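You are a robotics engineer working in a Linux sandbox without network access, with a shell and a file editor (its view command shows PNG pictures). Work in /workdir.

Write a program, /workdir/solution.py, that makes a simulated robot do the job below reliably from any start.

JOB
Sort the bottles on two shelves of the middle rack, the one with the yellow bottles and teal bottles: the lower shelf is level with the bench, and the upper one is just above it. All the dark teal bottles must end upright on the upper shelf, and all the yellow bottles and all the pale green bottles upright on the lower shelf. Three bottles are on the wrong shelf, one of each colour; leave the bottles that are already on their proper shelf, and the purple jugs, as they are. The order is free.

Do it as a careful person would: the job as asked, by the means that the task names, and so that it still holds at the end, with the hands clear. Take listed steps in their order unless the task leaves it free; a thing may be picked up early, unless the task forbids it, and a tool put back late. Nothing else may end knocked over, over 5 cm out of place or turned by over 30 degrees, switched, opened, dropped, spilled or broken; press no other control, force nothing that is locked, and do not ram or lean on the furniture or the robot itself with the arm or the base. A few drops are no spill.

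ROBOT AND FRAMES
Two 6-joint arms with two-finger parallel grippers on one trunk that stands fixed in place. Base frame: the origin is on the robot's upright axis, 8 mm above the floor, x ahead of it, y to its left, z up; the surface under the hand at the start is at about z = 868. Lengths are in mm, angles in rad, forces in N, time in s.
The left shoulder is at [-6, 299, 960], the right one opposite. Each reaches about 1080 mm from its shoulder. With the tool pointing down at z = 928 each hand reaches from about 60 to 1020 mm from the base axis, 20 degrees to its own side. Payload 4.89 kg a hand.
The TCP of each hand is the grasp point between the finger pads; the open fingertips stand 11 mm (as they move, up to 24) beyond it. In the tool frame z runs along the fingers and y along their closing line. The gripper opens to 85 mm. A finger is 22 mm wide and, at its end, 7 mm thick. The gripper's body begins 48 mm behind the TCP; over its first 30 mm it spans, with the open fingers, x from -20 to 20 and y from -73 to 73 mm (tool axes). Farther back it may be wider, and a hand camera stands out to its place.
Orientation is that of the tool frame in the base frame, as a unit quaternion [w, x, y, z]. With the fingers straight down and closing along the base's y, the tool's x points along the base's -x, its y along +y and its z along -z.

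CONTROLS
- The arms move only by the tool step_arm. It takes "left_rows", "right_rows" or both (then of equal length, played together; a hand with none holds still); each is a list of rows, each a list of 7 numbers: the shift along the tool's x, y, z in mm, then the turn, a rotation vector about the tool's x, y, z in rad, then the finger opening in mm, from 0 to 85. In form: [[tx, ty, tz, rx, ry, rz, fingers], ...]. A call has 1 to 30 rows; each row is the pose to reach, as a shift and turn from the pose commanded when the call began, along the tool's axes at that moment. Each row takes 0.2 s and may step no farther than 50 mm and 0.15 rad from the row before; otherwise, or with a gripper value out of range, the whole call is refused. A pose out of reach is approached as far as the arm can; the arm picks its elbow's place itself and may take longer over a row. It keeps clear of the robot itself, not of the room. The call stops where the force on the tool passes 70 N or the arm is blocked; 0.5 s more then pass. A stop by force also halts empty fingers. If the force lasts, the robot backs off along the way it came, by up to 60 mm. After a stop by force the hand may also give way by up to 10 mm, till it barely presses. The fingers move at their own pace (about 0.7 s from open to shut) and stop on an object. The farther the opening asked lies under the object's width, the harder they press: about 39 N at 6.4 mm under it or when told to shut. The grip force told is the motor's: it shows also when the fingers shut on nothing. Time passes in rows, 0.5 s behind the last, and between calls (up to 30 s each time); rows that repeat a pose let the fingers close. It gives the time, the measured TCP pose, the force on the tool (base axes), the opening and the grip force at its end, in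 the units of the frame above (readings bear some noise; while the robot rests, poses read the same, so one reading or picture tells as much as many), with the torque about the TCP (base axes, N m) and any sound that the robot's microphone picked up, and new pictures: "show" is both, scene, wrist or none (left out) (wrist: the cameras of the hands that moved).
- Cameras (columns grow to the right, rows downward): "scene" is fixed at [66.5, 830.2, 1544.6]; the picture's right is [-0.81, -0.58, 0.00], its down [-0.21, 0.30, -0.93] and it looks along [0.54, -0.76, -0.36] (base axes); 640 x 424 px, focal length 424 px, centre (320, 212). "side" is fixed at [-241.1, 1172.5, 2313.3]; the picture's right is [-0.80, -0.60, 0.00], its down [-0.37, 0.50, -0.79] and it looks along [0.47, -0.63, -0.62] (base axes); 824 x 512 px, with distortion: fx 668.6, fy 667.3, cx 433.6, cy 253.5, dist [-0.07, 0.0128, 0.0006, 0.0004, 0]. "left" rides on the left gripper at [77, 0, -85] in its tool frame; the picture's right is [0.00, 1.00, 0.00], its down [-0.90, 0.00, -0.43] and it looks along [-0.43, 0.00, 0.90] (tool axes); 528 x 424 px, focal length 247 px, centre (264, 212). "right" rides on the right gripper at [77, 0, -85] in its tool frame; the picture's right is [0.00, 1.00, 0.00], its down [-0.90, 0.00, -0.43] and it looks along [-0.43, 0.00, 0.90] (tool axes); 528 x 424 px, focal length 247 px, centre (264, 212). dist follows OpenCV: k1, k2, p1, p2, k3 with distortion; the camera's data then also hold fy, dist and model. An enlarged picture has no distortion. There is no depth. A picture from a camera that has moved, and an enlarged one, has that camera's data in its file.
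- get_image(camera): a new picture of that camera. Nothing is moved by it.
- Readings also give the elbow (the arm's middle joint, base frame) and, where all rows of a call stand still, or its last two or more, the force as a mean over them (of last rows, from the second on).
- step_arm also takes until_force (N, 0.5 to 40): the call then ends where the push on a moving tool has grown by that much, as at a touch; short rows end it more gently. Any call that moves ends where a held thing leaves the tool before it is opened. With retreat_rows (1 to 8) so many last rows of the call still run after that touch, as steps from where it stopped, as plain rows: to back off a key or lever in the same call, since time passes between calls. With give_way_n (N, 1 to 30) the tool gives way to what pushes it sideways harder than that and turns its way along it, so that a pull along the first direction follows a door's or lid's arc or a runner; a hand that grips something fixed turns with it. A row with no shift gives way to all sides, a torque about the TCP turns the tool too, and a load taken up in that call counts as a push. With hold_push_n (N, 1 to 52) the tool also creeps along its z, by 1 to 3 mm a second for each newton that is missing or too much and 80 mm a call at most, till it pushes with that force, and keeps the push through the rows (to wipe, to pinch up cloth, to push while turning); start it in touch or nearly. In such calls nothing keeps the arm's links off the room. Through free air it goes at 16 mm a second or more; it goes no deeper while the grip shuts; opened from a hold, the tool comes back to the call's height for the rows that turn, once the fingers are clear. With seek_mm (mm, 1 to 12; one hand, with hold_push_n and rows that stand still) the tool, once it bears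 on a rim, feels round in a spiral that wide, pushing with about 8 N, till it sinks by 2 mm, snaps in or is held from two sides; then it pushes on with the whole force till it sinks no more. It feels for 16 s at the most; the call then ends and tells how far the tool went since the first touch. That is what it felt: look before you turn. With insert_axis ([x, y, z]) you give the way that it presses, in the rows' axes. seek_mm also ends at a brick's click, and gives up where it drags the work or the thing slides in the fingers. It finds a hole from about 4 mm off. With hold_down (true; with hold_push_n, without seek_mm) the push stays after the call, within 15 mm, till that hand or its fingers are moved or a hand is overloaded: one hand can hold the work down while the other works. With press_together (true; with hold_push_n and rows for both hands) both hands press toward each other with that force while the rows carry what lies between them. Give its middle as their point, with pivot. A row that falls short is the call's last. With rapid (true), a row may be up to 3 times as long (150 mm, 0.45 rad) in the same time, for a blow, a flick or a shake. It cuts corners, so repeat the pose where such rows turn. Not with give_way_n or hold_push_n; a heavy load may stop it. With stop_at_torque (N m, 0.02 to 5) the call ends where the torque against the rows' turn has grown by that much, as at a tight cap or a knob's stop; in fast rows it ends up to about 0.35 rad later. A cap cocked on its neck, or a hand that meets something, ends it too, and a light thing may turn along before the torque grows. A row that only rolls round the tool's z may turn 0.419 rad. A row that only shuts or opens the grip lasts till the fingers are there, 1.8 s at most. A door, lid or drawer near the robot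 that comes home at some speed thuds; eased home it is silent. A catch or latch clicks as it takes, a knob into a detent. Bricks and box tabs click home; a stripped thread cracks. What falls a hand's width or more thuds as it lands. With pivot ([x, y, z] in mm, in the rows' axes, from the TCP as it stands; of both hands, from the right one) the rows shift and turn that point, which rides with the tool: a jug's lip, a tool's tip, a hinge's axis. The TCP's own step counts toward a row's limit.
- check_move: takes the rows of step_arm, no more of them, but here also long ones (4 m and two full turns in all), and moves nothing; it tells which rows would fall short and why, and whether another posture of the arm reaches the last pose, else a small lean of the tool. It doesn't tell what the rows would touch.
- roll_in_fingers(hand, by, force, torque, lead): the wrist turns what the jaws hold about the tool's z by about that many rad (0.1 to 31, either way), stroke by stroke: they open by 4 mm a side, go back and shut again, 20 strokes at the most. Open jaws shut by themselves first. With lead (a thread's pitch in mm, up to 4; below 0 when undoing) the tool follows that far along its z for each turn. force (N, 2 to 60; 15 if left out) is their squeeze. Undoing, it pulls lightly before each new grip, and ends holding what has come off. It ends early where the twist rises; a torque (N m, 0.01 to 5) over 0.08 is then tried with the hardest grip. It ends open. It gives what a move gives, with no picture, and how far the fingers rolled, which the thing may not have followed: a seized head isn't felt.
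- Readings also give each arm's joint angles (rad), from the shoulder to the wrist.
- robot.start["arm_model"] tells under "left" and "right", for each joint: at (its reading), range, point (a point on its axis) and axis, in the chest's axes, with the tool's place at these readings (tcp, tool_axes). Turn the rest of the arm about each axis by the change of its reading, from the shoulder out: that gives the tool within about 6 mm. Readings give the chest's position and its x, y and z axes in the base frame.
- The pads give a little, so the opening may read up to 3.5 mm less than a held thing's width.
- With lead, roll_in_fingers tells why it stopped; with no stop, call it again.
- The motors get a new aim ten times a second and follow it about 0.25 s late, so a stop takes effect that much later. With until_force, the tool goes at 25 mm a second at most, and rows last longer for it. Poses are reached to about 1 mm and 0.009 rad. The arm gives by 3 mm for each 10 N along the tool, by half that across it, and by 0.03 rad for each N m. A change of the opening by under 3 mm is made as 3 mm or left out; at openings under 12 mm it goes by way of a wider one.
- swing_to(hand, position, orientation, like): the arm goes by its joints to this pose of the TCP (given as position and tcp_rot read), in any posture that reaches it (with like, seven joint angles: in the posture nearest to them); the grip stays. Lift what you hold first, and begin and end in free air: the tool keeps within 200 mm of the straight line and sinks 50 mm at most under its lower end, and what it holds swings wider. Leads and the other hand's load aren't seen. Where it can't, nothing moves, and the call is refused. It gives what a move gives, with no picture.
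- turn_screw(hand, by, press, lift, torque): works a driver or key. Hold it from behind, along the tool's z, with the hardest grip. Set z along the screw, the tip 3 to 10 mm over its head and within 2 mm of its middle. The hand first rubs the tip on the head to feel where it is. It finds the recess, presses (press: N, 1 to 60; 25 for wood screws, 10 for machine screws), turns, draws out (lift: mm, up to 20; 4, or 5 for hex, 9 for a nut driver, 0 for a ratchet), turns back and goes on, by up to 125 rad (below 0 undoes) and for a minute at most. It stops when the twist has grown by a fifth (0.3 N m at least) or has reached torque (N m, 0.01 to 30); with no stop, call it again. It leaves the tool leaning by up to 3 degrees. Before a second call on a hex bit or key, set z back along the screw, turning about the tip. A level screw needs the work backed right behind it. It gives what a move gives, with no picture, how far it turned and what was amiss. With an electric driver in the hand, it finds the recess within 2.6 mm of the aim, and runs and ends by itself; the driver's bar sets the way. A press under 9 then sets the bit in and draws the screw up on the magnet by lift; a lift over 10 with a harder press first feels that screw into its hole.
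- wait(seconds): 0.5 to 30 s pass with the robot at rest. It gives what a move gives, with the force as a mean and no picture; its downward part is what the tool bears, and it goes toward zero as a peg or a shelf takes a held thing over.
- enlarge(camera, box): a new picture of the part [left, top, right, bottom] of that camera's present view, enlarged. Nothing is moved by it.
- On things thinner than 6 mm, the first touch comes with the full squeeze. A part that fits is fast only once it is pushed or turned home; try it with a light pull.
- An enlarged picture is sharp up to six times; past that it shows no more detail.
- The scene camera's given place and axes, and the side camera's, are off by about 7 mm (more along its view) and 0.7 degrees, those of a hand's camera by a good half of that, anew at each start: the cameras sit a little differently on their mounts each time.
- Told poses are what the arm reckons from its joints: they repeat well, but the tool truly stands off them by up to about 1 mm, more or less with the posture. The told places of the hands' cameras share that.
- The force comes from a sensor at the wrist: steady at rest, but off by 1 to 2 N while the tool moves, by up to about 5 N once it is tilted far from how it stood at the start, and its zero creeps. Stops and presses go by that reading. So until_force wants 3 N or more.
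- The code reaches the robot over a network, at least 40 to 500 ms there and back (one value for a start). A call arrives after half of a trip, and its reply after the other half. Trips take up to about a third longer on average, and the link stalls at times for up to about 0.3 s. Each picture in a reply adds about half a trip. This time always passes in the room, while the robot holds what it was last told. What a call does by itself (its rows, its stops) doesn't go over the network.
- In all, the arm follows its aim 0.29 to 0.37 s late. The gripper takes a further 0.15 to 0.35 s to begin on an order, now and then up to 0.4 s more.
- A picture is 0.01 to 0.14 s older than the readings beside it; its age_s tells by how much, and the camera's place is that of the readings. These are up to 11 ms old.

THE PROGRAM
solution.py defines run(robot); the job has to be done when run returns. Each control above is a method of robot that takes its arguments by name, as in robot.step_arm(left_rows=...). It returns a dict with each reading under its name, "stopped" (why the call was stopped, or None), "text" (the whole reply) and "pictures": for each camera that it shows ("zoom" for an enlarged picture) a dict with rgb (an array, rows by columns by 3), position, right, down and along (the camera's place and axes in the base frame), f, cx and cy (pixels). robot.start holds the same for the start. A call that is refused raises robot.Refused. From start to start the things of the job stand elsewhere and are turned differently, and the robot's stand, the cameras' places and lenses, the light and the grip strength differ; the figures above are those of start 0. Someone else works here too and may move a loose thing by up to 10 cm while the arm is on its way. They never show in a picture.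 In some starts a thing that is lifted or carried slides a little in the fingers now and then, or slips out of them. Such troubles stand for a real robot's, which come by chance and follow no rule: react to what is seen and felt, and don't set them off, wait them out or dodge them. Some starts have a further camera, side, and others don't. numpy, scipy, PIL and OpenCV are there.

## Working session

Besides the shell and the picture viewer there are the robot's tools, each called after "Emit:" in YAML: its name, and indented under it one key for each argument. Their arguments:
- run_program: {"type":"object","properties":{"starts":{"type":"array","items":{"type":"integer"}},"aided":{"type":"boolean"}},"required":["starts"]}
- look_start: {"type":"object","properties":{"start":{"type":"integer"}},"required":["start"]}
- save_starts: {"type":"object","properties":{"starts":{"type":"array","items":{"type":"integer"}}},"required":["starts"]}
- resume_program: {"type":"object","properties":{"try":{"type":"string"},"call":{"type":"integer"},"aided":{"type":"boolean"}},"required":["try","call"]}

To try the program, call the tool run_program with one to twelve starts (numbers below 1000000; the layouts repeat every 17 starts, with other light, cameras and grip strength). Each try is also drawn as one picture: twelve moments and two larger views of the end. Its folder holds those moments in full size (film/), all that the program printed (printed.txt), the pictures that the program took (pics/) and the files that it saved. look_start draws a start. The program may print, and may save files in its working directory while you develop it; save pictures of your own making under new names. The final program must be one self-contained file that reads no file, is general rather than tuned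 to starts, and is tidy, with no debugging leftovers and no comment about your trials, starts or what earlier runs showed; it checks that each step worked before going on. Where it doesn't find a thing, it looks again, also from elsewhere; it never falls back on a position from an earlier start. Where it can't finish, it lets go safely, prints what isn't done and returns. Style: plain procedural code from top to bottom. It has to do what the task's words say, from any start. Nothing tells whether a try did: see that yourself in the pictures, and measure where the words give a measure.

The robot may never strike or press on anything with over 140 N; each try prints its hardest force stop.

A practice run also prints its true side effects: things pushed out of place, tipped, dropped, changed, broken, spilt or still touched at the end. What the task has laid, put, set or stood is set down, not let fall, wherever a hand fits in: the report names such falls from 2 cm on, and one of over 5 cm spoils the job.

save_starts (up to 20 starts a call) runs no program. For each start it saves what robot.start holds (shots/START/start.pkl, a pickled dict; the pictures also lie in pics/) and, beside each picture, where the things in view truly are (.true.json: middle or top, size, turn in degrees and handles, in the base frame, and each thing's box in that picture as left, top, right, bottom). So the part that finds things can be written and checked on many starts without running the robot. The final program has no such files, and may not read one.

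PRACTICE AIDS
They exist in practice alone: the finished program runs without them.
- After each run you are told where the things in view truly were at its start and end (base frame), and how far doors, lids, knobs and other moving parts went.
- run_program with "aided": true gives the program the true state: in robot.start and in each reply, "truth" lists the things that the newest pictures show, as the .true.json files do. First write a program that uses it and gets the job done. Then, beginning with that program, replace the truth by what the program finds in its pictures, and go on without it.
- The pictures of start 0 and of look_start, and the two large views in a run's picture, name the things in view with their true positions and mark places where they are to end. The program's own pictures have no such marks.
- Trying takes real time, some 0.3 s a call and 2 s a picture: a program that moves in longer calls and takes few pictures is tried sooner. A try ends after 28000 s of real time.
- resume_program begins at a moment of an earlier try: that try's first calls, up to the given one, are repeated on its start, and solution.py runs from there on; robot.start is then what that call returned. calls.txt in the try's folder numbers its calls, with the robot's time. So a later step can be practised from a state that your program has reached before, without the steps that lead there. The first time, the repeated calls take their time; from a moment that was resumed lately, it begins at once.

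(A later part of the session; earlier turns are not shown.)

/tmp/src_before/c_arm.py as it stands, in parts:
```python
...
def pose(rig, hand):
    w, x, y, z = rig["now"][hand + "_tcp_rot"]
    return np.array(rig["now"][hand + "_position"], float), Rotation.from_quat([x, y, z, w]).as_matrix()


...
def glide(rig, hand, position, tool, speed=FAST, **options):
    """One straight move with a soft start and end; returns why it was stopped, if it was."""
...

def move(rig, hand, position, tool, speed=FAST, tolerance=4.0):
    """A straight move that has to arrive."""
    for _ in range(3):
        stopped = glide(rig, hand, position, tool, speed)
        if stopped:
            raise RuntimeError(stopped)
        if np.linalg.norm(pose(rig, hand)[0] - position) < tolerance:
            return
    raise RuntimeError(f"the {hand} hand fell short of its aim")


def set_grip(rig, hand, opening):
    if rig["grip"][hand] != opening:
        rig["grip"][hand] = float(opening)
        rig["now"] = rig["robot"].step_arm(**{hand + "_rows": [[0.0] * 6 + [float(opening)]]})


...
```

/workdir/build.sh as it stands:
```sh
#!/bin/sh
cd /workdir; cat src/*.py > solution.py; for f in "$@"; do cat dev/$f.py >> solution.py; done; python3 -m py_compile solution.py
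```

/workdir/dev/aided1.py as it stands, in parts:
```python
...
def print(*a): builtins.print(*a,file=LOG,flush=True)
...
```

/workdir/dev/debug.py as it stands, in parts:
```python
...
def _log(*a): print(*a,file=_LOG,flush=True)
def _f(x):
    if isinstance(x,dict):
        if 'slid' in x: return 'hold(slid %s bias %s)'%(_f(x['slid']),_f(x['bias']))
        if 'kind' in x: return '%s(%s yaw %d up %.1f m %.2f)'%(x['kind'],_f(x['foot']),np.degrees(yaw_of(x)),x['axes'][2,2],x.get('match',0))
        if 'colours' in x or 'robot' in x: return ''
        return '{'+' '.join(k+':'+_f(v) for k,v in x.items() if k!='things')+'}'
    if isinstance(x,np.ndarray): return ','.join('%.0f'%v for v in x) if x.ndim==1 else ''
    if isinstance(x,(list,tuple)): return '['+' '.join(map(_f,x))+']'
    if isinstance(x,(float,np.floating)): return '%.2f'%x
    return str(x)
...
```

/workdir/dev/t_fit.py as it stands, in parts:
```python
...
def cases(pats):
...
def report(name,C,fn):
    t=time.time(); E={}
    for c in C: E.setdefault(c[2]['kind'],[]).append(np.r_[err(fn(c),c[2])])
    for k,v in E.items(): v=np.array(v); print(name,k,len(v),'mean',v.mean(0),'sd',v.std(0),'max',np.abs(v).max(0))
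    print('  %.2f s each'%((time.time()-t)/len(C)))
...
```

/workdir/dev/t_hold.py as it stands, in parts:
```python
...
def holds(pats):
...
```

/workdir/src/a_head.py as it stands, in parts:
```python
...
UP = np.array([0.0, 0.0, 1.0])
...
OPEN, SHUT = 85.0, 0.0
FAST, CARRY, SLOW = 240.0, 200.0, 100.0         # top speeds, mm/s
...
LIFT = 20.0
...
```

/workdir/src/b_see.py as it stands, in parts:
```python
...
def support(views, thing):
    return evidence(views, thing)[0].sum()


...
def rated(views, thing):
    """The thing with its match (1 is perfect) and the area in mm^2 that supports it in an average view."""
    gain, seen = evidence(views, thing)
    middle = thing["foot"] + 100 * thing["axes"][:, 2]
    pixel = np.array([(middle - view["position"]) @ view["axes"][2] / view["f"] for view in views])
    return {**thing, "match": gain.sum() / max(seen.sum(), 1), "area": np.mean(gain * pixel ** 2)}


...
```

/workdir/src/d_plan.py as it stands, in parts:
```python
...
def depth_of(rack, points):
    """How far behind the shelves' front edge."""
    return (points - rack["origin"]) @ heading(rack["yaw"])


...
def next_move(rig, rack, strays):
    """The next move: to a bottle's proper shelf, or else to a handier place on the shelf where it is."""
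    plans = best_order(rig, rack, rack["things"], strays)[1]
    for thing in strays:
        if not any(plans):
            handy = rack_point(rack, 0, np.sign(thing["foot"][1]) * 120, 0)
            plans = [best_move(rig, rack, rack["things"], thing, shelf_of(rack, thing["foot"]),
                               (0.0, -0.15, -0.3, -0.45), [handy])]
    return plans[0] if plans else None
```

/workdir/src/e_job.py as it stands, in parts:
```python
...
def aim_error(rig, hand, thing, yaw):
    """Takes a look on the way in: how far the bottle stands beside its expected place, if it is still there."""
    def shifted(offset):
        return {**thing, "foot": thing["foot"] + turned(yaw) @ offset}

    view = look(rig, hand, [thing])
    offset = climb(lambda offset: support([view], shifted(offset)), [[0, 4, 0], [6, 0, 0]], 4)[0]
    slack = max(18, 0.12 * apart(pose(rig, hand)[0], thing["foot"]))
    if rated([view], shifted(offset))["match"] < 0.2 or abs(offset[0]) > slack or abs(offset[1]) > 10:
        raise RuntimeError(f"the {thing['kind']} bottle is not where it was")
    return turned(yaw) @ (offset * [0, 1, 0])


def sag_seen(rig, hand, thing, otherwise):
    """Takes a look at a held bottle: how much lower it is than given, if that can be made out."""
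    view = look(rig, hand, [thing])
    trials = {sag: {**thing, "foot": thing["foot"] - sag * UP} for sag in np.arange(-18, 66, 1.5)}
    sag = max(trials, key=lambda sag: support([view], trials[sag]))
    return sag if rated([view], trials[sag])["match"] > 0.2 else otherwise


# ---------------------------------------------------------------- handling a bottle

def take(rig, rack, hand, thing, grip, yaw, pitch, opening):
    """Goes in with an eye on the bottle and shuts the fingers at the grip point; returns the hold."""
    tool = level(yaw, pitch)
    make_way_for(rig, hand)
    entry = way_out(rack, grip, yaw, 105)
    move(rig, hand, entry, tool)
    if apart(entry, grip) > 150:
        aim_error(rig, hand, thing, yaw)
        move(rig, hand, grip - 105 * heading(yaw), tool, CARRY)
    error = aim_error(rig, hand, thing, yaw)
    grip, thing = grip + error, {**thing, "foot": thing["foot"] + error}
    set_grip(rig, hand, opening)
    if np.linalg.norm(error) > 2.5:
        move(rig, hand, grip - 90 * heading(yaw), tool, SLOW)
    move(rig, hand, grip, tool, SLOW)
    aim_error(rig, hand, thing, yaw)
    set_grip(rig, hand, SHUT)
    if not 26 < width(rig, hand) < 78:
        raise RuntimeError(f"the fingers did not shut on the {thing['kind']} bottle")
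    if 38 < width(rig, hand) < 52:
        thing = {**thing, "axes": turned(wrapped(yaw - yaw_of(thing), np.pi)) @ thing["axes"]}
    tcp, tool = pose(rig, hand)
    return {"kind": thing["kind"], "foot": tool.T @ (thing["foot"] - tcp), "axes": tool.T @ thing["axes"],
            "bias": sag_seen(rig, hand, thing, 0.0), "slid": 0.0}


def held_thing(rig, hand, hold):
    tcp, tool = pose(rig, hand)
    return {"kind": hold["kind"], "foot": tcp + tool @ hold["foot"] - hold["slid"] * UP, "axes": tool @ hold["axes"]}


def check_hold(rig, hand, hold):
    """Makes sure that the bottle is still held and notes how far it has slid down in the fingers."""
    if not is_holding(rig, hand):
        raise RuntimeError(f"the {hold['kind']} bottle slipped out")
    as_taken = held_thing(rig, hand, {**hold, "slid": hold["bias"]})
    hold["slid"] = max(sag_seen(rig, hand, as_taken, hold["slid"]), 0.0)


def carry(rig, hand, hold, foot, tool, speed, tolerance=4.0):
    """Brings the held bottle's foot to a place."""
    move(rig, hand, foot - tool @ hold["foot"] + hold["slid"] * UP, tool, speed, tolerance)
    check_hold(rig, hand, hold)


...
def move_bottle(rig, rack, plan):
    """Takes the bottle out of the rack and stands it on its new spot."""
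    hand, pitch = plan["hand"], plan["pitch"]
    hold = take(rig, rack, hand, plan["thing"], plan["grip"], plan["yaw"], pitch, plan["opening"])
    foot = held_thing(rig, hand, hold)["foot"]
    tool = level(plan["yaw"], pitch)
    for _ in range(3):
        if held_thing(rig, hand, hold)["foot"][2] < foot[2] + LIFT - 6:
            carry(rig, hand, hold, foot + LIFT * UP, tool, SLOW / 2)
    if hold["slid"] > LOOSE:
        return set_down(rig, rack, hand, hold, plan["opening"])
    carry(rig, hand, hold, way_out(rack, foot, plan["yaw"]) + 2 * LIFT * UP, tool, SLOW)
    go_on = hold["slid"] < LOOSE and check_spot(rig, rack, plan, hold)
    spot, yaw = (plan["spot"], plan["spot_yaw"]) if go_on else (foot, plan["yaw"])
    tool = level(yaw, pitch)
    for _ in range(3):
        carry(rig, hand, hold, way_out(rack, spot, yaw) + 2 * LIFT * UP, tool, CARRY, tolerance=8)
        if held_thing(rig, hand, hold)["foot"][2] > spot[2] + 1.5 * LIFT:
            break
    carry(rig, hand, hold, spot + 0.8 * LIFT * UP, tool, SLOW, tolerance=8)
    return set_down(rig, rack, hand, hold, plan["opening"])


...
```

```bash
cd /workdir && rm -f /tmp/hold_*.pkl /tmp/fit_*.pkl; cat > /tmp/g.py <<'EOF'
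__name__='x'
exec(open('/workdir/dev/t_hold.py').read())
C=holds(sys.argv[1:])
def sag(view,thing,otherwise):
    global look
    look=lambda *a:view
    return sag_seen(None,None,thing,otherwise)
for lim in (99,6,3,0):
    E={}; rng=np.random.default_rng(0)
    for c in C:
        _,v,T,tcp,tool,w=c[0]; f0=tool.T@(T['foot']-tcp); ax=tool.T@T['axes']; fe=f0+rng.normal(0,[1.5,1,3])+[1.5,0,0]
        b=np.clip(sag(v,{**T,'foot':tcp+tool@fe},0),-lim,lim); s=0
        for name,v,T,tcp,tool,w in c[1:]:
            s=max(sag(v,dict(kind=T['kind'],foot=tcp+tool@fe-b*UP,axes=tool@ax),s),0)
            E.setdefault(T['kind'],[]).append(s-((tcp+tool@f0)[2]-T['foot'][2]))
    for k,v in E.items(): v=np.array(v); print(lim,k,len(v),'mean %.1f sd %.1f min %.1f max %.1f'%(v.mean(),v.std(),v.min(),v.max()))
EOF
(python3 /tmp/g.py 'runs/01[234]*' > /tmp/o1 &) ; cat > /tmp/g2.py <<'EOF'
__name__='x'
exec(open('/workdir/dev/t_fit.py').read())
report('base',cases(sys.argv[1:]),lambda c:c[3])
EOF
timeout 560 python3 /tmp/g2.py 'runs/01[34]*'; cat /tmp/o1
```

```text
base green 63 mean [-0.3  0.1  2.2  0. ] sd [0.9 1.1 1.1 0. ] max [4.5 3.2 5.3 0. ]
base teal 81 mean [-4.2  0.   0.4 -1.2] sd [2.  1.4 1.1 2. ] max [9.3 3.6 3.7 5.7]
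base yellow 55 mean [-0.7  0.   0.7  0.4] sd [1.5 1.1 1.3 2.5] max [4.8 3.2 3.9 7.1]
  0.00 s each
99 green 132 mean -0.0 sd 1.0 min -2.4 max 4.2
99 teal 136 mean -0.2 sd 1.5 min -8.3 max 3.8
99 yellow 148 mean 0.7 sd 2.1 min -1.1 max 11.3
6 green 132 mean -0.0 sd 1.0 min -2.4 max 4.2
6 teal 136 mean -0.2 sd 1.5 min -8.3 max 3.8
6 yellow 148 mean 0.4 sd 1.3 min -2.9 max 5.3
3 green 132 mean 0.1 sd 1.0 min -2.4 max 4.2
3 teal 136 mean -0.3 sd 1.5 min -8.3 max 3.8
3 yellow 148 mean 0.0 sd 1.3 min -4.4 max 2.9
0 green 132 mean 1.3 sd 1.7 min -1.9 max 5.2
0 teal 136 mean 0.0 sd 2.1 min -9.8 max 5.3
0 yellow 148 mean -0.4 sd 1.7 min -7.1 max 5.8
```

```bash
cd /workdir && python3 - <<'EOF'
p='src/e_job.py'; s=open(p).read()
s=s.replace('''    return {"kind": thing["kind"], "foot": tool.T @ (thing["foot"] - tcp), "axes": tool.T @ thing["axes"],
            "bias": sag_seen(rig, hand, thing, 0.0), "slid": 0.0}''','''    return {"kind": thing["kind"], "foot": tool.T @ (thing["foot"] - tcp), "axes": tool.T @ thing["axes"], "slid": 0.0}''')
a=s.index('def sag_seen'); b=s.index('# ---------------------------------------------------------------- handling')
s=s[:a]+s[b:]
s=s.replace('''    as_taken = held_thing(rig, hand, {**hold, "slid": hold["bias"]})
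    hold["slid"] = max(sag_seen(rig, hand, as_taken, hold["slid"]), 0.0)
''','''    trials = {slid: held_thing(rig, hand, {**hold, "slid": slid}) for slid in np.arange(0, 66, 1.5)}
    view = look(rig, hand, [held_thing(rig, hand, hold)])
    slid = max(trials, key=lambda slid: support([view], trials[slid]))
    if rated([view], trials[slid])["match"] > 0.2:
        hold["slid"] = slid
''')
s=s.replace('slack = max(18,','slack = max(20,')
open(p,'w').write(s)
p='dev/debug.py'; s=open(p).read()
s=s.replace("'hold(slid %s bias %s)'%(_f(x['slid']),_f(x['bias']))","'hold(slid %s)'%_f(x['slid'])")
open(p,'w').write(s)
EOF
./build.sh debug && awk 'length>120{print FILENAME": "FNR": "length}' src/*.py
```

```text
(no output)
```

Emit:
run_program:
  starts: [100,101,102,103,104,105,106,107,108,109,110,111]

```text
start 100: the program ran to its end; ended at 260 s after 145 calls; force stops 0; side effects: none; picture: runs/015_start100/film.png
truly, at the start (base frame, mm): bathroom cleaner bottle middle [753.0, 95.0, 1369.0], turned 11.0 degrees; centre rack third shelf top [890.0, 24.0, 882.0], turned -85.0 degrees; toilet cleaner bottle middle [757.0, 188.0, 975.0], turned -120.0 degrees; centre rack fourth shelf top [890.0, 24.0, 1256.0], turned -85.0 degrees; bleach bottle middle [805.0, -147.0, 1356.0], turned -15.0 degrees; price card middle [734.0, -410.0, 1221.0], turned -85.0 degrees; floor cleaner jug middle [789.0, -334.0, 1377.0], turned -93.0 degrees; floor cleaner cap middle [793.0, -146.0, 1121.0], turned -93.0 degrees; sponge middle [637.0, -223.0, 898.0]; price card middle [680.0, 224.0, 1589.0], turned -85.0 degrees; bleach cap middle [840.0, -358.0, 1078.0], turned -45.0 degrees; floor cleaner cap middle [789.0, -328.0, 1495.0], turned -93.0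 degrees; floor cleaner jug middle [792.0, -152.0, 1003.0], turned -93.0 degrees; bleach cap middle [805.0, -147.0, 1452.0], turned -15.0 degrees; toilet cleaner cap middle [732.0, 272.0, 1450.0], turned -88.0 degrees; price card middle [725.0, -307.0, 1589.0], turned -85.0 degrees
truly, at the end (base frame, mm): bathroom cleaner bottle middle [781.0, 237.0, 995.0], turned 7.0 degrees; centre rack third shelf top [890.0, 24.0, 882.0], turned -85.0 degrees; toilet cleaner bottle middle [779.0, -37.0, 1349.0], turned -170.0 degrees; centre rack fourth shelf top [890.0, 24.0, 1256.0], turned -85.0 degrees; bleach bottle middle [770.0, 23.0, 982.0], turned -10.0 degrees; toilet cleaner cap middle [730.0, 403.0, 1450.0], turned -89.0 degrees; price card middle [666.0, 381.0, 1220.0], turned -85.0 degrees; toilet cleaner bottle middle [730.0, 382.0, 1349.0], turned -89.0 degrees; price card middle [734.0, -410.0, 1221.0], turned -85.0 degrees; spray bottle trigger middle [673.0, -645.0, 1107.0], turned to -0.0 degrees (shut 0.0, open 20.0); toilet cleaner cap middle [732.0, 272.0, 1450.0], turned -88.0 degrees; floor cleaner jug middle [789.0, -334.0, 1377.0], turned -93.0 degrees; price card middle [725.0, -307.0, 1589.0], turned -85.0 degrees; toilet cleaner bottle middle [732.0, 251.0, 1349.0], turned -88.0 degrees; floor cleaner cap middle [789.0, -328.0, 1495.0], turned -93.0 degrees; bathroom cleaner cap middle [724.0, 397.0, 1107.0], turned -81.0 degrees
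truly, parts that move: spray bottle trigger turns from 0 (shut) to 20 (open) degrees: -0 at the start, -0 to -0 on the way, -0 at the end
Done: the green bottle stands on the lower shelf.
Done: the yellow bottle stands on the lower shelf.
Done: the teal bottle stands on the upper shelf.

start 101: the program ran to its end; ended at 304 s after 168 calls; force stops 0; side effects: none; picture: runs/015_start101/film.png
truly, at the start (base frame, mm): bathroom cleaner bottle middle [912.0, -56.0, 1360.0], turned -124.0 degrees; centre rack third shelf top [1001.0, -180.0, 873.0], turned -93.0 degrees; toilet cleaner bottle middle [906.0, -14.0, 966.0], turned -92.0 degrees; centre rack fourth shelf top [1001.0, -180.0, 1247.0], turned -93.0 degrees; bleach bottle middle [948.0, -334.0, 1347.0], turned -57.0 degrees; price card middle [830.0, 204.0, 1210.0], turned -93.0 degrees; toilet cleaner bottle middle [894.0, 196.0, 1340.0], turned -97.0 degrees; bathroom cleaner cap middle [889.0, 212.0, 1098.0], turned -89.0 degrees; toilet cleaner bottle middle [877.0, 66.0, 1340.0], turned -96.0 degrees; toilet cleaner cap middle [896.0, 217.0, 1441.0], turned -97.0 degrees
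truly, at the end (base frame, mm): bathroom cleaner bottle middle [894.0, -29.0, 986.0], turned 178.0 degrees; centre rack third shelf top [1001.0, -180.0, 873.0], turned -93.0 degrees; toilet cleaner bottle middle [883.0, -222.0, 1340.0], turned -176.0 degrees; centre rack fourth shelf top [1001.0, -180.0, 1247.0], turned -93.0 degrees; bleach bottle middle [910.0, -179.0, 973.0], turned -60.0 degrees; price card middle [786.0, -588.0, 1212.0], turned -93.0 degrees; price card middle [791.0, -486.0, 1580.0], turned -93.0 degrees; floor cleaner jug middle [850.0, -520.0, 1368.0], turned -101.0 degrees; floor cleaner cap middle [851.0, -515.0, 1486.0], turned -101.0 degrees
Done: the green bottle stands on the lower shelf.
Done: the yellow bottle stands on the lower shelf.
Done: the teal bottle stands on the upper shelf.

start 102: the program ran to its end; ended at 283 s after 144 calls; force stops 0; side effects: none; picture: runs/015_start102/film.png
truly, at the start (base frame, mm): bathroom cleaner bottle middle [769.0, -8.0, 1355.0], turned 180.0 degrees; centre rack third shelf top [894.0, -78.0, 868.0], turned -92.0 degrees; toilet cleaner bottle middle [793.0, 109.0, 962.0], turned -98.0 degrees; centre rack fourth shelf top [894.0, -78.0, 1242.0], turned -92.0 degrees; bleach bottle middle [772.0, -233.0, 1343.0], turned -144.0 degrees; price card middle [709.0, 144.0, 1575.0], turned -92.0 degrees; toilet cleaner cap middle [766.0, 186.0, 1436.0], turned -95.0 degrees; price card middle [693.0, -389.0, 1576.0], turned -92.0 degrees; bleach cap middle [772.0, -233.0, 1438.0], turned -144.0 degrees; toilet cleaner bottle middle [764.0, 165.0, 1336.0], turned -95.0 degrees; bathroom cleaner cap middle [769.0, -8.0, 1468.0], turned 180.0 degrees
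truly, at the end (base frame, mm): bathroom cleaner bottle middle [806.0, 142.0, 981.0], turned 178.0 degrees; centre rack third shelf top [894.0, -78.0, 868.0], turned -92.0 degrees; toilet cleaner bottle middle [799.0, -143.0, 1336.0], turned 178.0 degrees; centre rack fourth shelf top [894.0, -78.0, 1242.0], turned -92.0 degrees; bleach bottle middle [774.0, -83.0, 969.0], turned -141.0 degrees; price card middle [690.0, -492.0, 1207.0], turned -92.0 degrees; floor cleaner jug middle [753.0, -422.0, 1364.0], turned -100.0 degrees; price card middle [693.0, -389.0, 1576.0], turned -92.0 degrees; floor cleaner cap middle [754.0, -417.0, 1481.0], turned -100.0 degrees; spray bottle trigger middle [602.0, -718.0, 1094.0], turned to -0.0 degrees (shut 0.0, open 20.0); toilet cleaner cap middle [779.0, 316.0, 1436.0], turned -96.0 degrees; price card middle [713.0, 302.0, 1206.0], turned -92.0 degrees; toilet cleaner bottle middle [777.0, 295.0, 1336.0], turned -96.0 degrees; lavender washing powder box middle [728.0, -438.0, 1706.0], turned -92.0 degrees
truly, parts that move: spray bottle trigger turns from 0 (shut) to 20 (open) degrees: -0 at the start, -0 to -0 on the way, -0 at the end
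Done: the green bottle stands on the lower shelf.
Done: the yellow bottle stands on the lower shelf.
Done: the teal bottle stands on the upper shelf.

start 103: the program ran to its end; ended at 236 s after 139 calls; force stops 0; side effects: none; picture: runs/015_start103/film.png
truly, at the start (base frame, mm): bathroom cleaner bottle middle [741.0, -160.0, 1355.0], turned 76.0 degrees; centre rack third shelf top [897.0, -225.0, 868.0], turned -91.0 degrees; toilet cleaner bottle middle [802.0, -61.0, 961.0], turned 126.0 degrees; centre rack fourth shelf top [897.0, -225.0, 1242.0], turned -91.0 degrees; bleach bottle middle [851.0, -380.0, 1342.0], turned -82.0 degrees; price card middle [711.0, 152.0, 1205.0], turned -91.0 degrees; toilet cleaner bottle middle [774.0, 147.0, 1335.0], turned -95.0 degrees; bathroom cleaner cap middle [769.0, 162.0, 1093.0], turned -87.0 degrees; toilet cleaner cap middle [776.0, 167.0, 1436.0], turned -95.0 degrees; measuring jug middle [637.0, 454.0, 940.0], turned -91.0 degrees; toilet cleaner bottle middle [763.0, 16.0, 1335.0], turned -94.0 degrees; bathroom cleaner bottle middle [769.0, 162.0, 981.0], turned -87.0 degrees; toilet cleaner cap middle [765.0, 37.0, 1436.0], turned -94.0 degrees; bathroom cleaner cap middle [741.0, -160.0, 1467.0], turned 76.0 degrees
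truly, at the end (base frame, mm): bathroom cleaner bottle middle [783.0, -12.0, 981.0], turned 92.0 degrees; centre rack third shelf top [897.0, -225.0, 868.0], turned -91.0 degrees; toilet cleaner bottle middle [826.0, -310.0, 1335.0], turned 180.0 degrees; centre rack fourth shelf top [897.0, -225.0, 1242.0], turned -91.0 degrees; bleach bottle middle [808.0, -222.0, 968.0], turned -86.0 degrees; price card middle [700.0, -539.0, 1575.0], turned -91.0 degrees; floor cleaner jug middle [761.0, -571.0, 1363.0], turned -99.0 degrees; floor cleaner cap middle [761.0, -566.0, 1481.0], turned -99.0 degrees; price card middle [699.0, -641.0, 1207.0], turned -91.0 degrees; lavender washing powder box middle [736.0, -587.0, 1705.0], turned -91.0 degrees; lemon washing powder box middle [736.0, -427.0, 1705.0], turned -90.0 degrees
Done: the green bottle stands on the lower shelf.
Done: the yellow bottle stands on the lower shelf.
Done: the teal bottle stands on the upper shelf.

start 104: the program ran to its end; ended at 209 s after 120 calls; force stops 0; side effects: none; picture: runs/015_start104/film.png
truly, at the start (base frame, mm): bathroom cleaner bottle middle [737.0, 157.0, 1370.0], turned 107.0 degrees; centre rack third shelf top [879.0, 106.0, 883.0], turned -83.0 degrees; toilet cleaner bottle middle [740.0, 257.0, 976.0], turned -121.0 degrees; centre rack fourth shelf top [879.0, 106.0, 1257.0], turned -83.0 degrees; bleach bottle middle [800.0, -69.0, 1357.0], turned -13.0 degrees; price card middle [739.0, -334.0, 1222.0], turned -83.0 degrees; floor cleaner jug middle [791.0, -256.0, 1378.0], turned -91.0 degrees; price card middle [662.0, 297.0, 1589.0], turned -83.0 degrees; spray bottle trigger middle [686.0, -571.0, 1108.0], turned to -0.0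 degrees (shut 0.0, open 20.0); bleach cap middle [843.0, -278.0, 1078.0], turned -43.0 degrees; floor cleaner cap middle [788.0, -68.0, 1122.0], turned -91.0 degrees; sponge middle [635.0, -151.0, 899.0]; bathroom cleaner cap middle [737.0, 157.0, 1482.0], turned 107.0 degrees; floor cleaner cap middle [791.0, -250.0, 1496.0], turned -91.0 degrees; toilet cleaner cap middle [712.0, 347.0, 1451.0], turned -86.0 degrees; bleach bottle middle [843.0, -278.0, 983.0], turned -43.0 degrees
truly, at the end (base frame, mm): bathroom cleaner bottle middle [765.0, 303.0, 996.0], turned 98.0 degrees; centre rack third shelf top [879.0, 106.0, 883.0], turned -83.0 degrees; toilet cleaner bottle middle [789.0, -38.0, 1350.0], turned -166.0 degrees; centre rack fourth shelf top [879.0, 106.0, 1257.0], turned -83.0 degrees; bleach bottle middle [765.0, 93.0, 983.0], turned -16.0 degrees; toilet cleaner cap middle [706.0, 478.0, 1451.0], turned -87.0 degrees; price card middle [643.0, 454.0, 1220.0], turned -83.0 degrees; toilet cleaner bottle middle [707.0, 457.0, 1350.0], turned -87.0 degrees; toilet cleaner cap middle [712.0, 347.0, 1451.0], turned -86.0 degrees; toilet cleaner bottle middle [714.0, 327.0, 1350.0], turned -86.0 degrees; price card middle [662.0, 297.0, 1589.0], turned -83.0 degrees; spray bottle trigger middle [686.0, -571.0, 1108.0], turned to -0.0 degrees (shut 0.0, open 20.0); bathroom cleaner cap middle [700.0, 472.0, 1108.0], turned -79.0 degrees; lavender washing powder box middle [673.0, 494.0, 1720.0], turned -83.0 degrees; price card middle [739.0, -334.0, 1222.0], turned -83.0 degrees
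truly, parts that move: spray bottle trigger turns from 0 (shut) to 20 (open) degrees: -0 at the start, -0 to -0 on the way, -0 at the end
Done: the green bottle stands on the lower shelf.
Done: the yellow bottle stands on the lower shelf.
Done: the teal bottle stands on the upper shelf.

start 105: the program ran to its end; ended at 302 s after 143 calls; force stops 0; side effects: none; picture: runs/015_start105/film.png
truly, at the start (base frame, mm): bathroom cleaner bottle middle [799.0, -16.0, 1355.0], turned 37.0 degrees; centre rack third shelf top [904.0, -88.0, 868.0], turned -95.0 degrees; toilet cleaner bottle middle [816.0, 106.0, 961.0], turned -101.0 degrees; centre rack fourth shelf top [904.0, -88.0, 1242.0], turned -95.0 degrees; bleach bottle middle [806.0, -243.0, 1342.0], turned -138.0 degrees; price card middle [734.0, 146.0, 1574.0], turned -95.0 degrees; price card middle [683.0, -385.0, 1575.0], turned -95.0 degrees; toilet cleaner cap middle [793.0, 184.0, 1435.0], turned -98.0 degrees; toilet cleaner bottle middle [790.0, 164.0, 1335.0], turned -98.0 degrees
truly, at the end (base frame, mm): bathroom cleaner bottle middle [815.0, -42.0, 981.0], turned 2.0 degrees; centre rack third shelf top [904.0, -88.0, 868.0], turned -95.0 degrees; toilet cleaner bottle middle [795.0, 7.0, 1335.0], turned 171.0 degrees; centre rack fourth shelf top [904.0, -88.0, 1242.0], turned -95.0 degrees; bleach bottle middle [801.0, 66.0, 968.0], turned -141.0 degrees; price card middle [674.0, -487.0, 1207.0], turned -95.0 degrees; floor cleaner jug middle [741.0, -422.0, 1363.0], turned -103.0 degrees; floor cleaner cap middle [742.0, -416.0, 1481.0], turned -103.0 degrees; price card middle [683.0, -385.0, 1575.0], turned -95.0 degrees; spray bottle trigger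 middle [571.0, -707.0, 1093.0], turned to -0.0 degrees (shut 0.0, open 20.0); lavender washing powder box middle [715.0, -436.0, 1705.0], turned -96.0 degrees; price card middle [748.0, 303.0, 1205.0], turned -95.0 degrees; toilet cleaner cap middle [815.0, 313.0, 1435.0], turned -99.0 degrees
truly, parts that move: spray bottle trigger turns from 0 (shut) to 20 (open) degrees: -0 at the start, -0 to -0 on the way, -0 at the end
Done: the green bottle stands on the lower shelf.
Done: the yellow bottle stands on the lower shelf.
Done: the teal bottle stands on the upper shelf.

start 106: the program ran to its end; ended at 262 s after 141 calls; force stops 0; side effects: none; picture: runs/015_start106/film.png
truly, at the start (base frame, mm): bathroom cleaner bottle middle [755.0, 82.0, 1369.0], turned -51.0 degrees; centre rack third shelf top [882.0, -52.0, 882.0], turned -92.0 degrees; toilet cleaner bottle middle [781.0, 135.0, 976.0], turned -98.0 degrees; centre rack fourth shelf top [882.0, -52.0, 1256.0], turned -92.0 degrees; bleach bottle middle [800.0, -212.0, 1357.0], turned 125.0 degrees; price card middle [696.0, 170.0, 1589.0], turned -92.0 degrees; price card middle [681.0, -363.0, 1590.0], turned -92.0 degrees; toilet cleaner cap middle [753.0, 212.0, 1450.0], turned -95.0 degrees; bathroom cleaner cap middle [755.0, 82.0, 1482.0], turned -51.0 degrees; toilet cleaner bottle middle [752.0, 192.0, 1350.0], turned -95.0 degrees; lemon washing powder box middle [725.0, -98.0, 1720.0], turned -92.0 degrees; lemon washing powder box middle [719.0, -252.0, 1720.0], turned -91.0 degrees; bleach cap middle [800.0, -212.0, 1452.0], turned 125.0 degrees
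truly, at the end (base frame, mm): bathroom cleaner bottle middle [769.0, -25.0, 995.0], turned -84.0 degrees; toilet cleaner bottle middle [772.0, 34.0, 1350.0], turned 179.0 degrees; centre rack fourth shelf top [882.0, -52.0, 1256.0], turned -92.0 degrees; bleach bottle middle [774.0, 107.0, 983.0], turned 122.0 degrees; price card middle [678.0, -465.0, 1221.0], turned -92.0 degrees; floor cleaner jug middle [741.0, -396.0, 1378.0], turned -100.0 degrees; floor cleaner cap middle [742.0, -390.0, 1495.0], turned -100.0 degrees; price card middle [681.0, -363.0, 1590.0], turned -92.0 degrees; spray bottle trigger middle [590.0, -691.0, 1108.0], turned to -0.0 degrees (shut 0.0, open 20.0); price card middle [701.0, 328.0, 1220.0], turned -92.0 degrees; toilet cleaner cap middle [767.0, 342.0, 1450.0], turned -96.0 degrees; toilet cleaner bottle middle [765.0, 322.0, 1350.0], turned -96.0 degrees; lavender washing powder box middle [716.0, -412.0, 1720.0], turned -92.0 degrees
truly, parts that move: spray bottle trigger turns from 0 (shut) to 20 (open) degrees: -0 at the start, -0 to -0 on the way, -0 at the end
Done: the green bottle stands on the lower shelf.
Done: the yellow bottle stands on the lower shelf.
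Done: the teal bottle stands on the upper shelf.

start 107: the program ran to its end; ended at 302 s after 156 calls; force stops 0; side effects: none; picture: runs/015_start107/film.png
truly, at the start (base frame, mm): bathroom cleaner bottle middle [788.0, 77.0, 1357.0], turned -48.0 degrees; centre rack third shelf top [881.0, -14.0, 870.0], turned -88.0 degrees; toilet cleaner bottle middle [752.0, 158.0, 964.0], turned -155.0 degrees; centre rack fourth shelf top [881.0, -14.0, 1244.0], turned -88.0 degrees; bleach bottle middle [787.0, -181.0, 1345.0], turned -18.0 degrees; price card middle [681.0, 196.0, 1577.0], turned -88.0 degrees; toilet cleaner cap middle [736.0, 241.0, 1438.0], turned -91.0 degrees; price card middle [700.0, -337.0, 1578.0], turned -88.0 degrees; toilet cleaner bottle middle [735.0, 221.0, 1338.0], turned -91.0 degrees; bleach cap middle [787.0, -181.0, 1440.0], turned -18.0 degrees; bathroom cleaner cap middle [788.0, 77.0, 1470.0], turned -48.0 degrees; lavender washing powder box middle [717.0, 237.0, 1707.0], turned -87.0 degrees; lemon washing powder box middle [720.0, 84.0, 1707.0], turned -89.0 degrees; toilet cleaner cap middle [740.0, 372.0, 1438.0], turned -92.0 degrees; lemon washing powder box middle [727.0, -70.0, 1707.0], turned -88.0 degrees; lemon washing powder box middle [730.0, -224.0, 1707.0], turned -87.0 degrees
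truly, at the end (base frame, mm): bathroom cleaner bottle middle [779.0, 204.0, 983.0], turned 2.0 degrees; centre rack third shelf top [881.0, -14.0, 870.0], turned -88.0 degrees; toilet cleaner bottle middle [766.0, -52.0, 1338.0], turned -170.0 degrees; centre rack fourth shelf top [881.0, -14.0, 1244.0], turned -88.0 degrees; bleach bottle middle [761.0, -22.0, 971.0], turned -18.0 degrees; price card middle [703.0, -440.0, 1209.0], turned -88.0 degrees; toilet cleaner cap middle [740.0, 372.0, 1438.0], turned -92.0 degrees; price card middle [676.0, 354.0, 1208.0], turned -88.0 degrees; toilet cleaner bottle middle [740.0, 351.0, 1338.0], turned -92.0 degrees; floor cleaner jug middle [762.0, -366.0, 1366.0], turned -96.0 degrees; price card middle [700.0, -337.0, 1578.0], turned -88.0 degrees; floor cleaner cap middle [762.0, -361.0, 1483.0], turned -96.0 degrees; spray bottle trigger middle [630.0, -671.0, 1095.0], turned to -0.0 degrees (shut 0.0, open 20.0); toilet cleaner cap middle [736.0, 241.0, 1438.0], turned -91.0 degrees; lavender washing powder box middle [709.0, 391.0, 1707.0], turned -88.0 degrees; toilet cleaner bottle middle [735.0, 221.0, 1338.0], turned -91.0 degrees
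truly, parts that move: spray bottle trigger turns from 0 (shut) to 20 (open) degrees: -0 at the start, -0 to -0 on the way, -0 at the end
Done: the green bottle stands on the lower shelf.
Done: the yellow bottle stands on the lower shelf.
Done: the teal bottle stands on the upper shelf.

start 108: the program ran to its end; ended at 231 s after 138 calls; force stops 0; side effects: none; picture: runs/015_start108/film.png
truly, at the start (base frame, mm): bathroom cleaner bottle middle [725.0, 133.0, 1358.0], turned 146.0 degrees; centre rack third shelf top [888.0, 78.0, 871.0], turned -86.0 degrees; toilet cleaner bottle middle [757.0, 285.0, 964.0], turned 105.0 degrees; centre rack fourth shelf top [888.0, 78.0, 1245.0], turned -86.0 degrees; bleach bottle middle [746.0, -92.0, 1345.0], turned -164.0 degrees; price card middle [680.0, 280.0, 1577.0], turned -86.0 degrees; bleach cap middle [746.0, -92.0, 1440.0], turned -164.0 degrees; price card middle [720.0, -252.0, 1578.0], turned -86.0 degrees; bathroom cleaner cap middle [725.0, 133.0, 1470.0], turned 146.0 degrees; toilet cleaner cap middle [732.0, 328.0, 1438.0], turned -89.0 degrees; floor cleaner cap middle [783.0, -273.0, 1484.0], turned -94.0 degrees; toilet cleaner bottle middle [733.0, 307.0, 1338.0], turned -89.0 degrees; lemon washing powder box middle [746.0, -137.0, 1708.0], turned -85.0 degrees
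truly, at the end (base frame, mm): bathroom cleaner bottle middle [775.0, 302.0, 984.0], turned -170.0 degrees; centre rack third shelf top [888.0, 78.0, 871.0], turned -86.0 degrees; toilet cleaner bottle middle [773.0, -15.0, 1338.0], turned 173.0 degrees; centre rack fourth shelf top [888.0, 78.0, 1245.0], turned -86.0 degrees; bleach bottle middle [765.0, 74.0, 971.0], turned -166.0 degrees; toilet cleaner cap middle [732.0, 458.0, 1438.0], turned -90.0 degrees; price card middle [668.0, 437.0, 1208.0], turned -86.0 degrees; toilet cleaner bottle middle [732.0, 438.0, 1338.0], turned -90.0 degrees; toilet cleaner cap middle [732.0, 328.0, 1438.0], turned -89.0 degrees; spray bottle trigger middle [663.0, -588.0, 1096.0], turned to -0.0 degrees (shut 0.0, open 20.0); toilet cleaner bottle middle [733.0, 307.0, 1338.0], turned -89.0 degrees; price card middle [727.0, -354.0, 1210.0], turned -86.0 degrees; price card middle [680.0, 280.0, 1577.0], turned -86.0 degrees; lavender washing powder box middle [700.0, 476.0, 1708.0], turned -86.0 degrees; bathroom cleaner cap middle [726.0, 453.0, 1096.0], turned -82.0 degrees; floor cleaner jug middle [783.0, -278.0, 1366.0], turned -94.0 degrees
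truly, parts that move: spray bottle trigger turns from 0 (shut) to 20 (open) degrees: -0 at the start, -0 to -0 on the way, -0 at the end
Done: the green bottle stands on the lower shelf.
Done: the yellow bottle stands on the lower shelf.
Done: the teal bottle stands on the upper shelf.

start 109: the program ran to its end; ended at 279 s after 145 calls; force stops 0; side effects: none; picture: runs/015_start109/film.png
truly, at the start (base frame, mm): bathroom cleaner bottle middle [753.0, 89.0, 1355.0], turned -148.0 degrees; centre rack third shelf top [884.0, -26.0, 868.0], turned -89.0 degrees; toilet cleaner bottle middle [770.0, 140.0, 961.0], turned -82.0 degrees; centre rack fourth shelf top [884.0, -26.0, 1242.0], turned -89.0 degrees; bleach bottle middle [822.0, -183.0, 1342.0], turned 105.0 degrees; price card middle [688.0, 187.0, 1575.0], turned -89.0 degrees; bathroom cleaner cap middle [753.0, 89.0, 1467.0], turned -148.0 degrees; toilet cleaner cap middle [743.0, 232.0, 1436.0], turned -92.0 degrees; price card middle [697.0, -346.0, 1575.0], turned -89.0 degrees; toilet cleaner bottle middle [742.0, 211.0, 1335.0], turned -92.0 degrees; lemon washing powder box middle [725.0, 75.0, 1705.0], turned -90.0 degrees; lavender washing powder box middle [724.0, 228.0, 1705.0], turned -88.0 degrees
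truly, at the end (base frame, mm): bathroom cleaner bottle middle [768.0, 101.0, 981.0], turned -174.0 degrees; toilet cleaner bottle middle [797.0, -79.0, 1335.0], turned -173.0 degrees; centre rack fourth shelf top [884.0, -26.0, 1242.0], turned -89.0 degrees; bleach bottle middle [769.0, -34.0, 968.0], turned 90.0 degrees; price card middle [699.0, -448.0, 1207.0], turned -89.0 degrees; toilet cleaner cap middle [750.0, 362.0, 1436.0], turned -93.0 degrees; floor cleaner jug middle [758.0, -376.0, 1363.0], turned -97.0 degrees; price card middle [697.0, -346.0, 1575.0], turned -89.0 degrees; price card middle [686.0, 345.0, 1206.0], turned -89.0 degrees; floor cleaner cap middle [759.0, -371.0, 1481.0], turned -97.0 degrees; toilet cleaner bottle middle [749.0, 342.0, 1335.0], turned -93.0 degrees; spray bottle trigger middle [621.0, -678.0, 1093.0], turned to -0.0 degrees (shut 0.0, open 20.0); toilet cleaner cap middle [743.0, 232.0, 1436.0], turned -92.0 degrees; lavender washing powder box middle [720.0, 382.0, 1705.0], turned -89.0 degrees; lavender washing powder box middle [735.0, -393.0, 1705.0], turned -90.0 degrees
truly, parts that move: spray bottle trigger turns from 0 (shut) to 20 (open) degrees: -0 at the start, -0 to -0 on the way, -0 at the end
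Done: the green bottle stands on the lower shelf.
Done: the yellow bottle stands on the lower shelf.
Done: the teal bottle stands on the upper shelf.

start 110: the program ran to its end; ended at 284 s after 174 calls; force stops 0; side effects: none; picture: runs/015_start110/film.png
truly, at the start (base frame, mm): bathroom cleaner bottle middle [830.0, 163.0, 1364.0], turned -57.0 degrees; centre rack third shelf top [936.0, 62.0, 877.0], turned -85.0 degrees; toilet cleaner bottle middle [810.0, 220.0, 970.0], turned -171.0 degrees; centre rack fourth shelf top [936.0, 62.0, 1251.0], turned -85.0 degrees; bleach bottle middle [843.0, -103.0, 1351.0], turned 33.0 degrees; price card middle [724.0, 260.0, 1583.0], turned -85.0 degrees; price card middle [773.0, -271.0, 1584.0], turned -85.0 degrees
truly, at the end (base frame, mm): bathroom cleaner bottle middle [820.0, 270.0, 990.0], turned 5.0 degrees; centre rack third shelf top [936.0, 62.0, 877.0], turned -85.0 degrees; toilet cleaner bottle middle [823.0, 28.0, 1344.0], turned 168.0 degrees; centre rack fourth shelf top [936.0, 62.0, 1251.0], turned -85.0 degrees; bleach bottle middle [820.0, 45.0, 977.0], turned 24.0 degrees; toilet cleaner cap middle [773.0, 439.0, 1445.0], turned -89.0 degrees; price card middle [710.0, 417.0, 1214.0], turned -85.0 degrees; toilet cleaner bottle middle [774.0, 418.0, 1344.0], turned -89.0 degrees; toilet cleaner cap middle [776.0, 308.0, 1445.0], turned -88.0 degrees; spray bottle trigger middle [723.0, -608.0, 1102.0], turned to -0.0 degrees (shut 0.0, open 20.0); price card middle [783.0, -373.0, 1216.0], turned -85.0 degrees; toilet cleaner bottle middle [777.0, 288.0, 1344.0], turned -88.0 degrees; price card middle [724.0, 260.0, 1583.0], turned -85.0 degrees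; lavender washing powder box middle [741.0, 456.0, 1714.0], turned -85.0 degrees
truly, parts that move: spray bottle trigger turns from 0 (shut) to 20 (open) degrees: -0 at the start, -0 to -0 on the way, -0 at the end
Done: the green bottle stands on the lower shelf.
Done: the yellow bottle stands on the lower shelf.
Done: the teal bottle stands on the upper shelf.

start 111: the program ran to its end; ended at 247 s after 123 calls; force stops 0; side effects: none; picture: runs/015_start111/film.png
truly, at the start (base frame, mm): bathroom cleaner bottle middle [779.0, -42.0, 1360.0], turned -59.0 degrees; centre rack third shelf top [909.0, -93.0, 873.0], turned -92.0 degrees; toilet cleaner bottle middle [801.0, 118.0, 966.0], turned -168.0 degrees; centre rack fourth shelf top [909.0, -93.0, 1247.0], turned -92.0 degrees; bleach bottle middle [803.0, -252.0, 1347.0], turned -22.0 degrees; price card middle [725.0, 131.0, 1579.0], turned -92.0 degrees; toilet cleaner cap middle [783.0, 173.0, 1441.0], turned -95.0 degrees; price card middle [704.0, -401.0, 1580.0], turned -92.0 degrees; toilet cleaner bottle middle [781.0, 152.0, 1340.0], turned -95.0 degrees; bathroom cleaner cap middle [779.0, -42.0, 1472.0], turned -59.0 degrees
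truly, at the end (base frame, mm): bathroom cleaner bottle middle [791.0, -38.0, 986.0], turned -85.0 degrees; centre rack third shelf top [909.0, -93.0, 873.0], turned -92.0 degrees; toilet cleaner bottle middle [791.0, -64.0, 1340.0], turned -177.0 degrees; centre rack fourth shelf top [909.0, -93.0, 1247.0], turned -92.0 degrees; bleach bottle middle [797.0, 101.0, 973.0], turned -14.0 degrees; price card middle [700.0, -504.0, 1212.0], turned -92.0 degrees; floor cleaner jug middle [764.0, -435.0, 1368.0], turned -100.0 degrees; price card middle [704.0, -401.0, 1580.0], turned -92.0 degrees; floor cleaner cap middle [765.0, -430.0, 1486.0], turned -100.0 degrees; spray bottle trigger middle [609.0, -729.0, 1098.0], turned to -0.0 degrees (shut 0.0, open 20.0); price card middle [732.0, 289.0, 1210.0], turned -92.0 degrees; toilet cleaner cap middle [797.0, 303.0, 1441.0], turned -96.0 degrees; lavender washing powder box middle [739.0, -451.0, 1710.0], turned -93.0 degrees; toilet cleaner bottle middle [795.0, 282.0, 1340.0], turned -96.0 degrees
truly, parts that move: spray bottle trigger turns from 0 (shut) to 20 (open) degrees: -0 at the start, -0 to -0 on the way, -0 at the end
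Done: the green bottle stands on the lower shelf.
Done: the yellow bottle stands on the lower shelf.
Done: the teal bottle stands on the upper shelf.
```

```bash
cd /workdir && grep -h -o "slid [0-9.]*" runs/015*/log.txt | sort | uniq -c | sort -k3 -n | tr '\n' ';'; echo; python3 - <<'EOF'
p='src/c_arm.py'; s=open(p).read()
s=s.replace('''def move(rig, hand, position, tool, speed=FAST, tolerance=4.0):''','''def move(rig, hand, position, tool, speed=FAST, tolerance=4.0, **options):''')
s=s.replace('''        stopped = glide(rig, hand, position, tool, speed)
''','''        stopped = glide(rig, hand, position, tool, speed, **options)
''')
open(p,'w').write(s)
p='src/e_job.py'; s=open(p).read()
s=s.replace('''def carry(rig, hand, hold, foot, tool, speed, tolerance=4.0):''','''def carry(rig, hand, hold, foot, tool, speed, **options):''')
s=s.replace('''hold["slid"] * UP, tool, speed, tolerance)''','''hold["slid"] * UP, tool, speed, **options)''')
s=s.replace('''spot + 0.8 * LIFT * UP, tool, SLOW, tolerance=8)''','''spot + 0.8 * LIFT * UP, tool, SLOW, tolerance=8, until_force=7.0)''')
open(p,'w').write(s)
p='src/d_plan.py'; s=open(p).read()
s=s.replace('''    """The next move: to a bottle's proper shelf, or else to a handier place on the shelf where it is."""
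''','''    """The next move: to a bottle's proper shelf, or else to a handier place on the shelf where it is.

    A bottle that has come to stand on the bench is in the way, so it goes first.
    """
    strays = [thing for thing in strays if depth_of(rack, thing["foot"]) < 0] or strays
''')
open(p,'w').write(s)
EOF
cat > dev/fault.py <<'EOF'


# ---- fault injection
_check=check_hold; _fz={}
def check_hold(rig,hand,hold):
    if not _fz:
        rng=np.random.default_rng(int(rig['robot'].start['pictures']['scene']['rgb'].sum())); _fz.update(n=0,at=set(rng.choice(np.arange(1,11),2,replace=False).tolist()))
    foot=held_thing(rig,hand,hold)['foot']
    if foot[2]<960 or depth_of(_fz['rack'] if 'rack' in _fz else _R[0],foot)>30:
        _fz['n']+=1
        if _fz['n'] in _fz['at']:
            _log('FAULT',hold['kind'],foot,depth_of(_R[0],foot))
            set_grip(rig,hand,OPEN); tcp,tool=pose(rig,hand); glide(rig,hand,tcp-75*tool[:,2]*[1,1,0],tool,SLOW); set_grip(rig,hand,SHUT)
    return _check(rig,hand,hold)
_R=[]; _fr=find_rack
def find_rack(rig): _R.append(_fr(rig)); return _R[0]
EOF
./build.sh debug fault
```

```text
    129 slid 0.00;     25 slid 1.50;     19 slid 3.00;      7 slid 4.50;      3 slid 6.00;      4 slid 9.00;      4 slid 12.00;      1 slid 16.50;      1 slid 18.00;      2 slid 19.50;      3 slid 27.00;      2 slid 31.50;      1 slid 33.00;
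```

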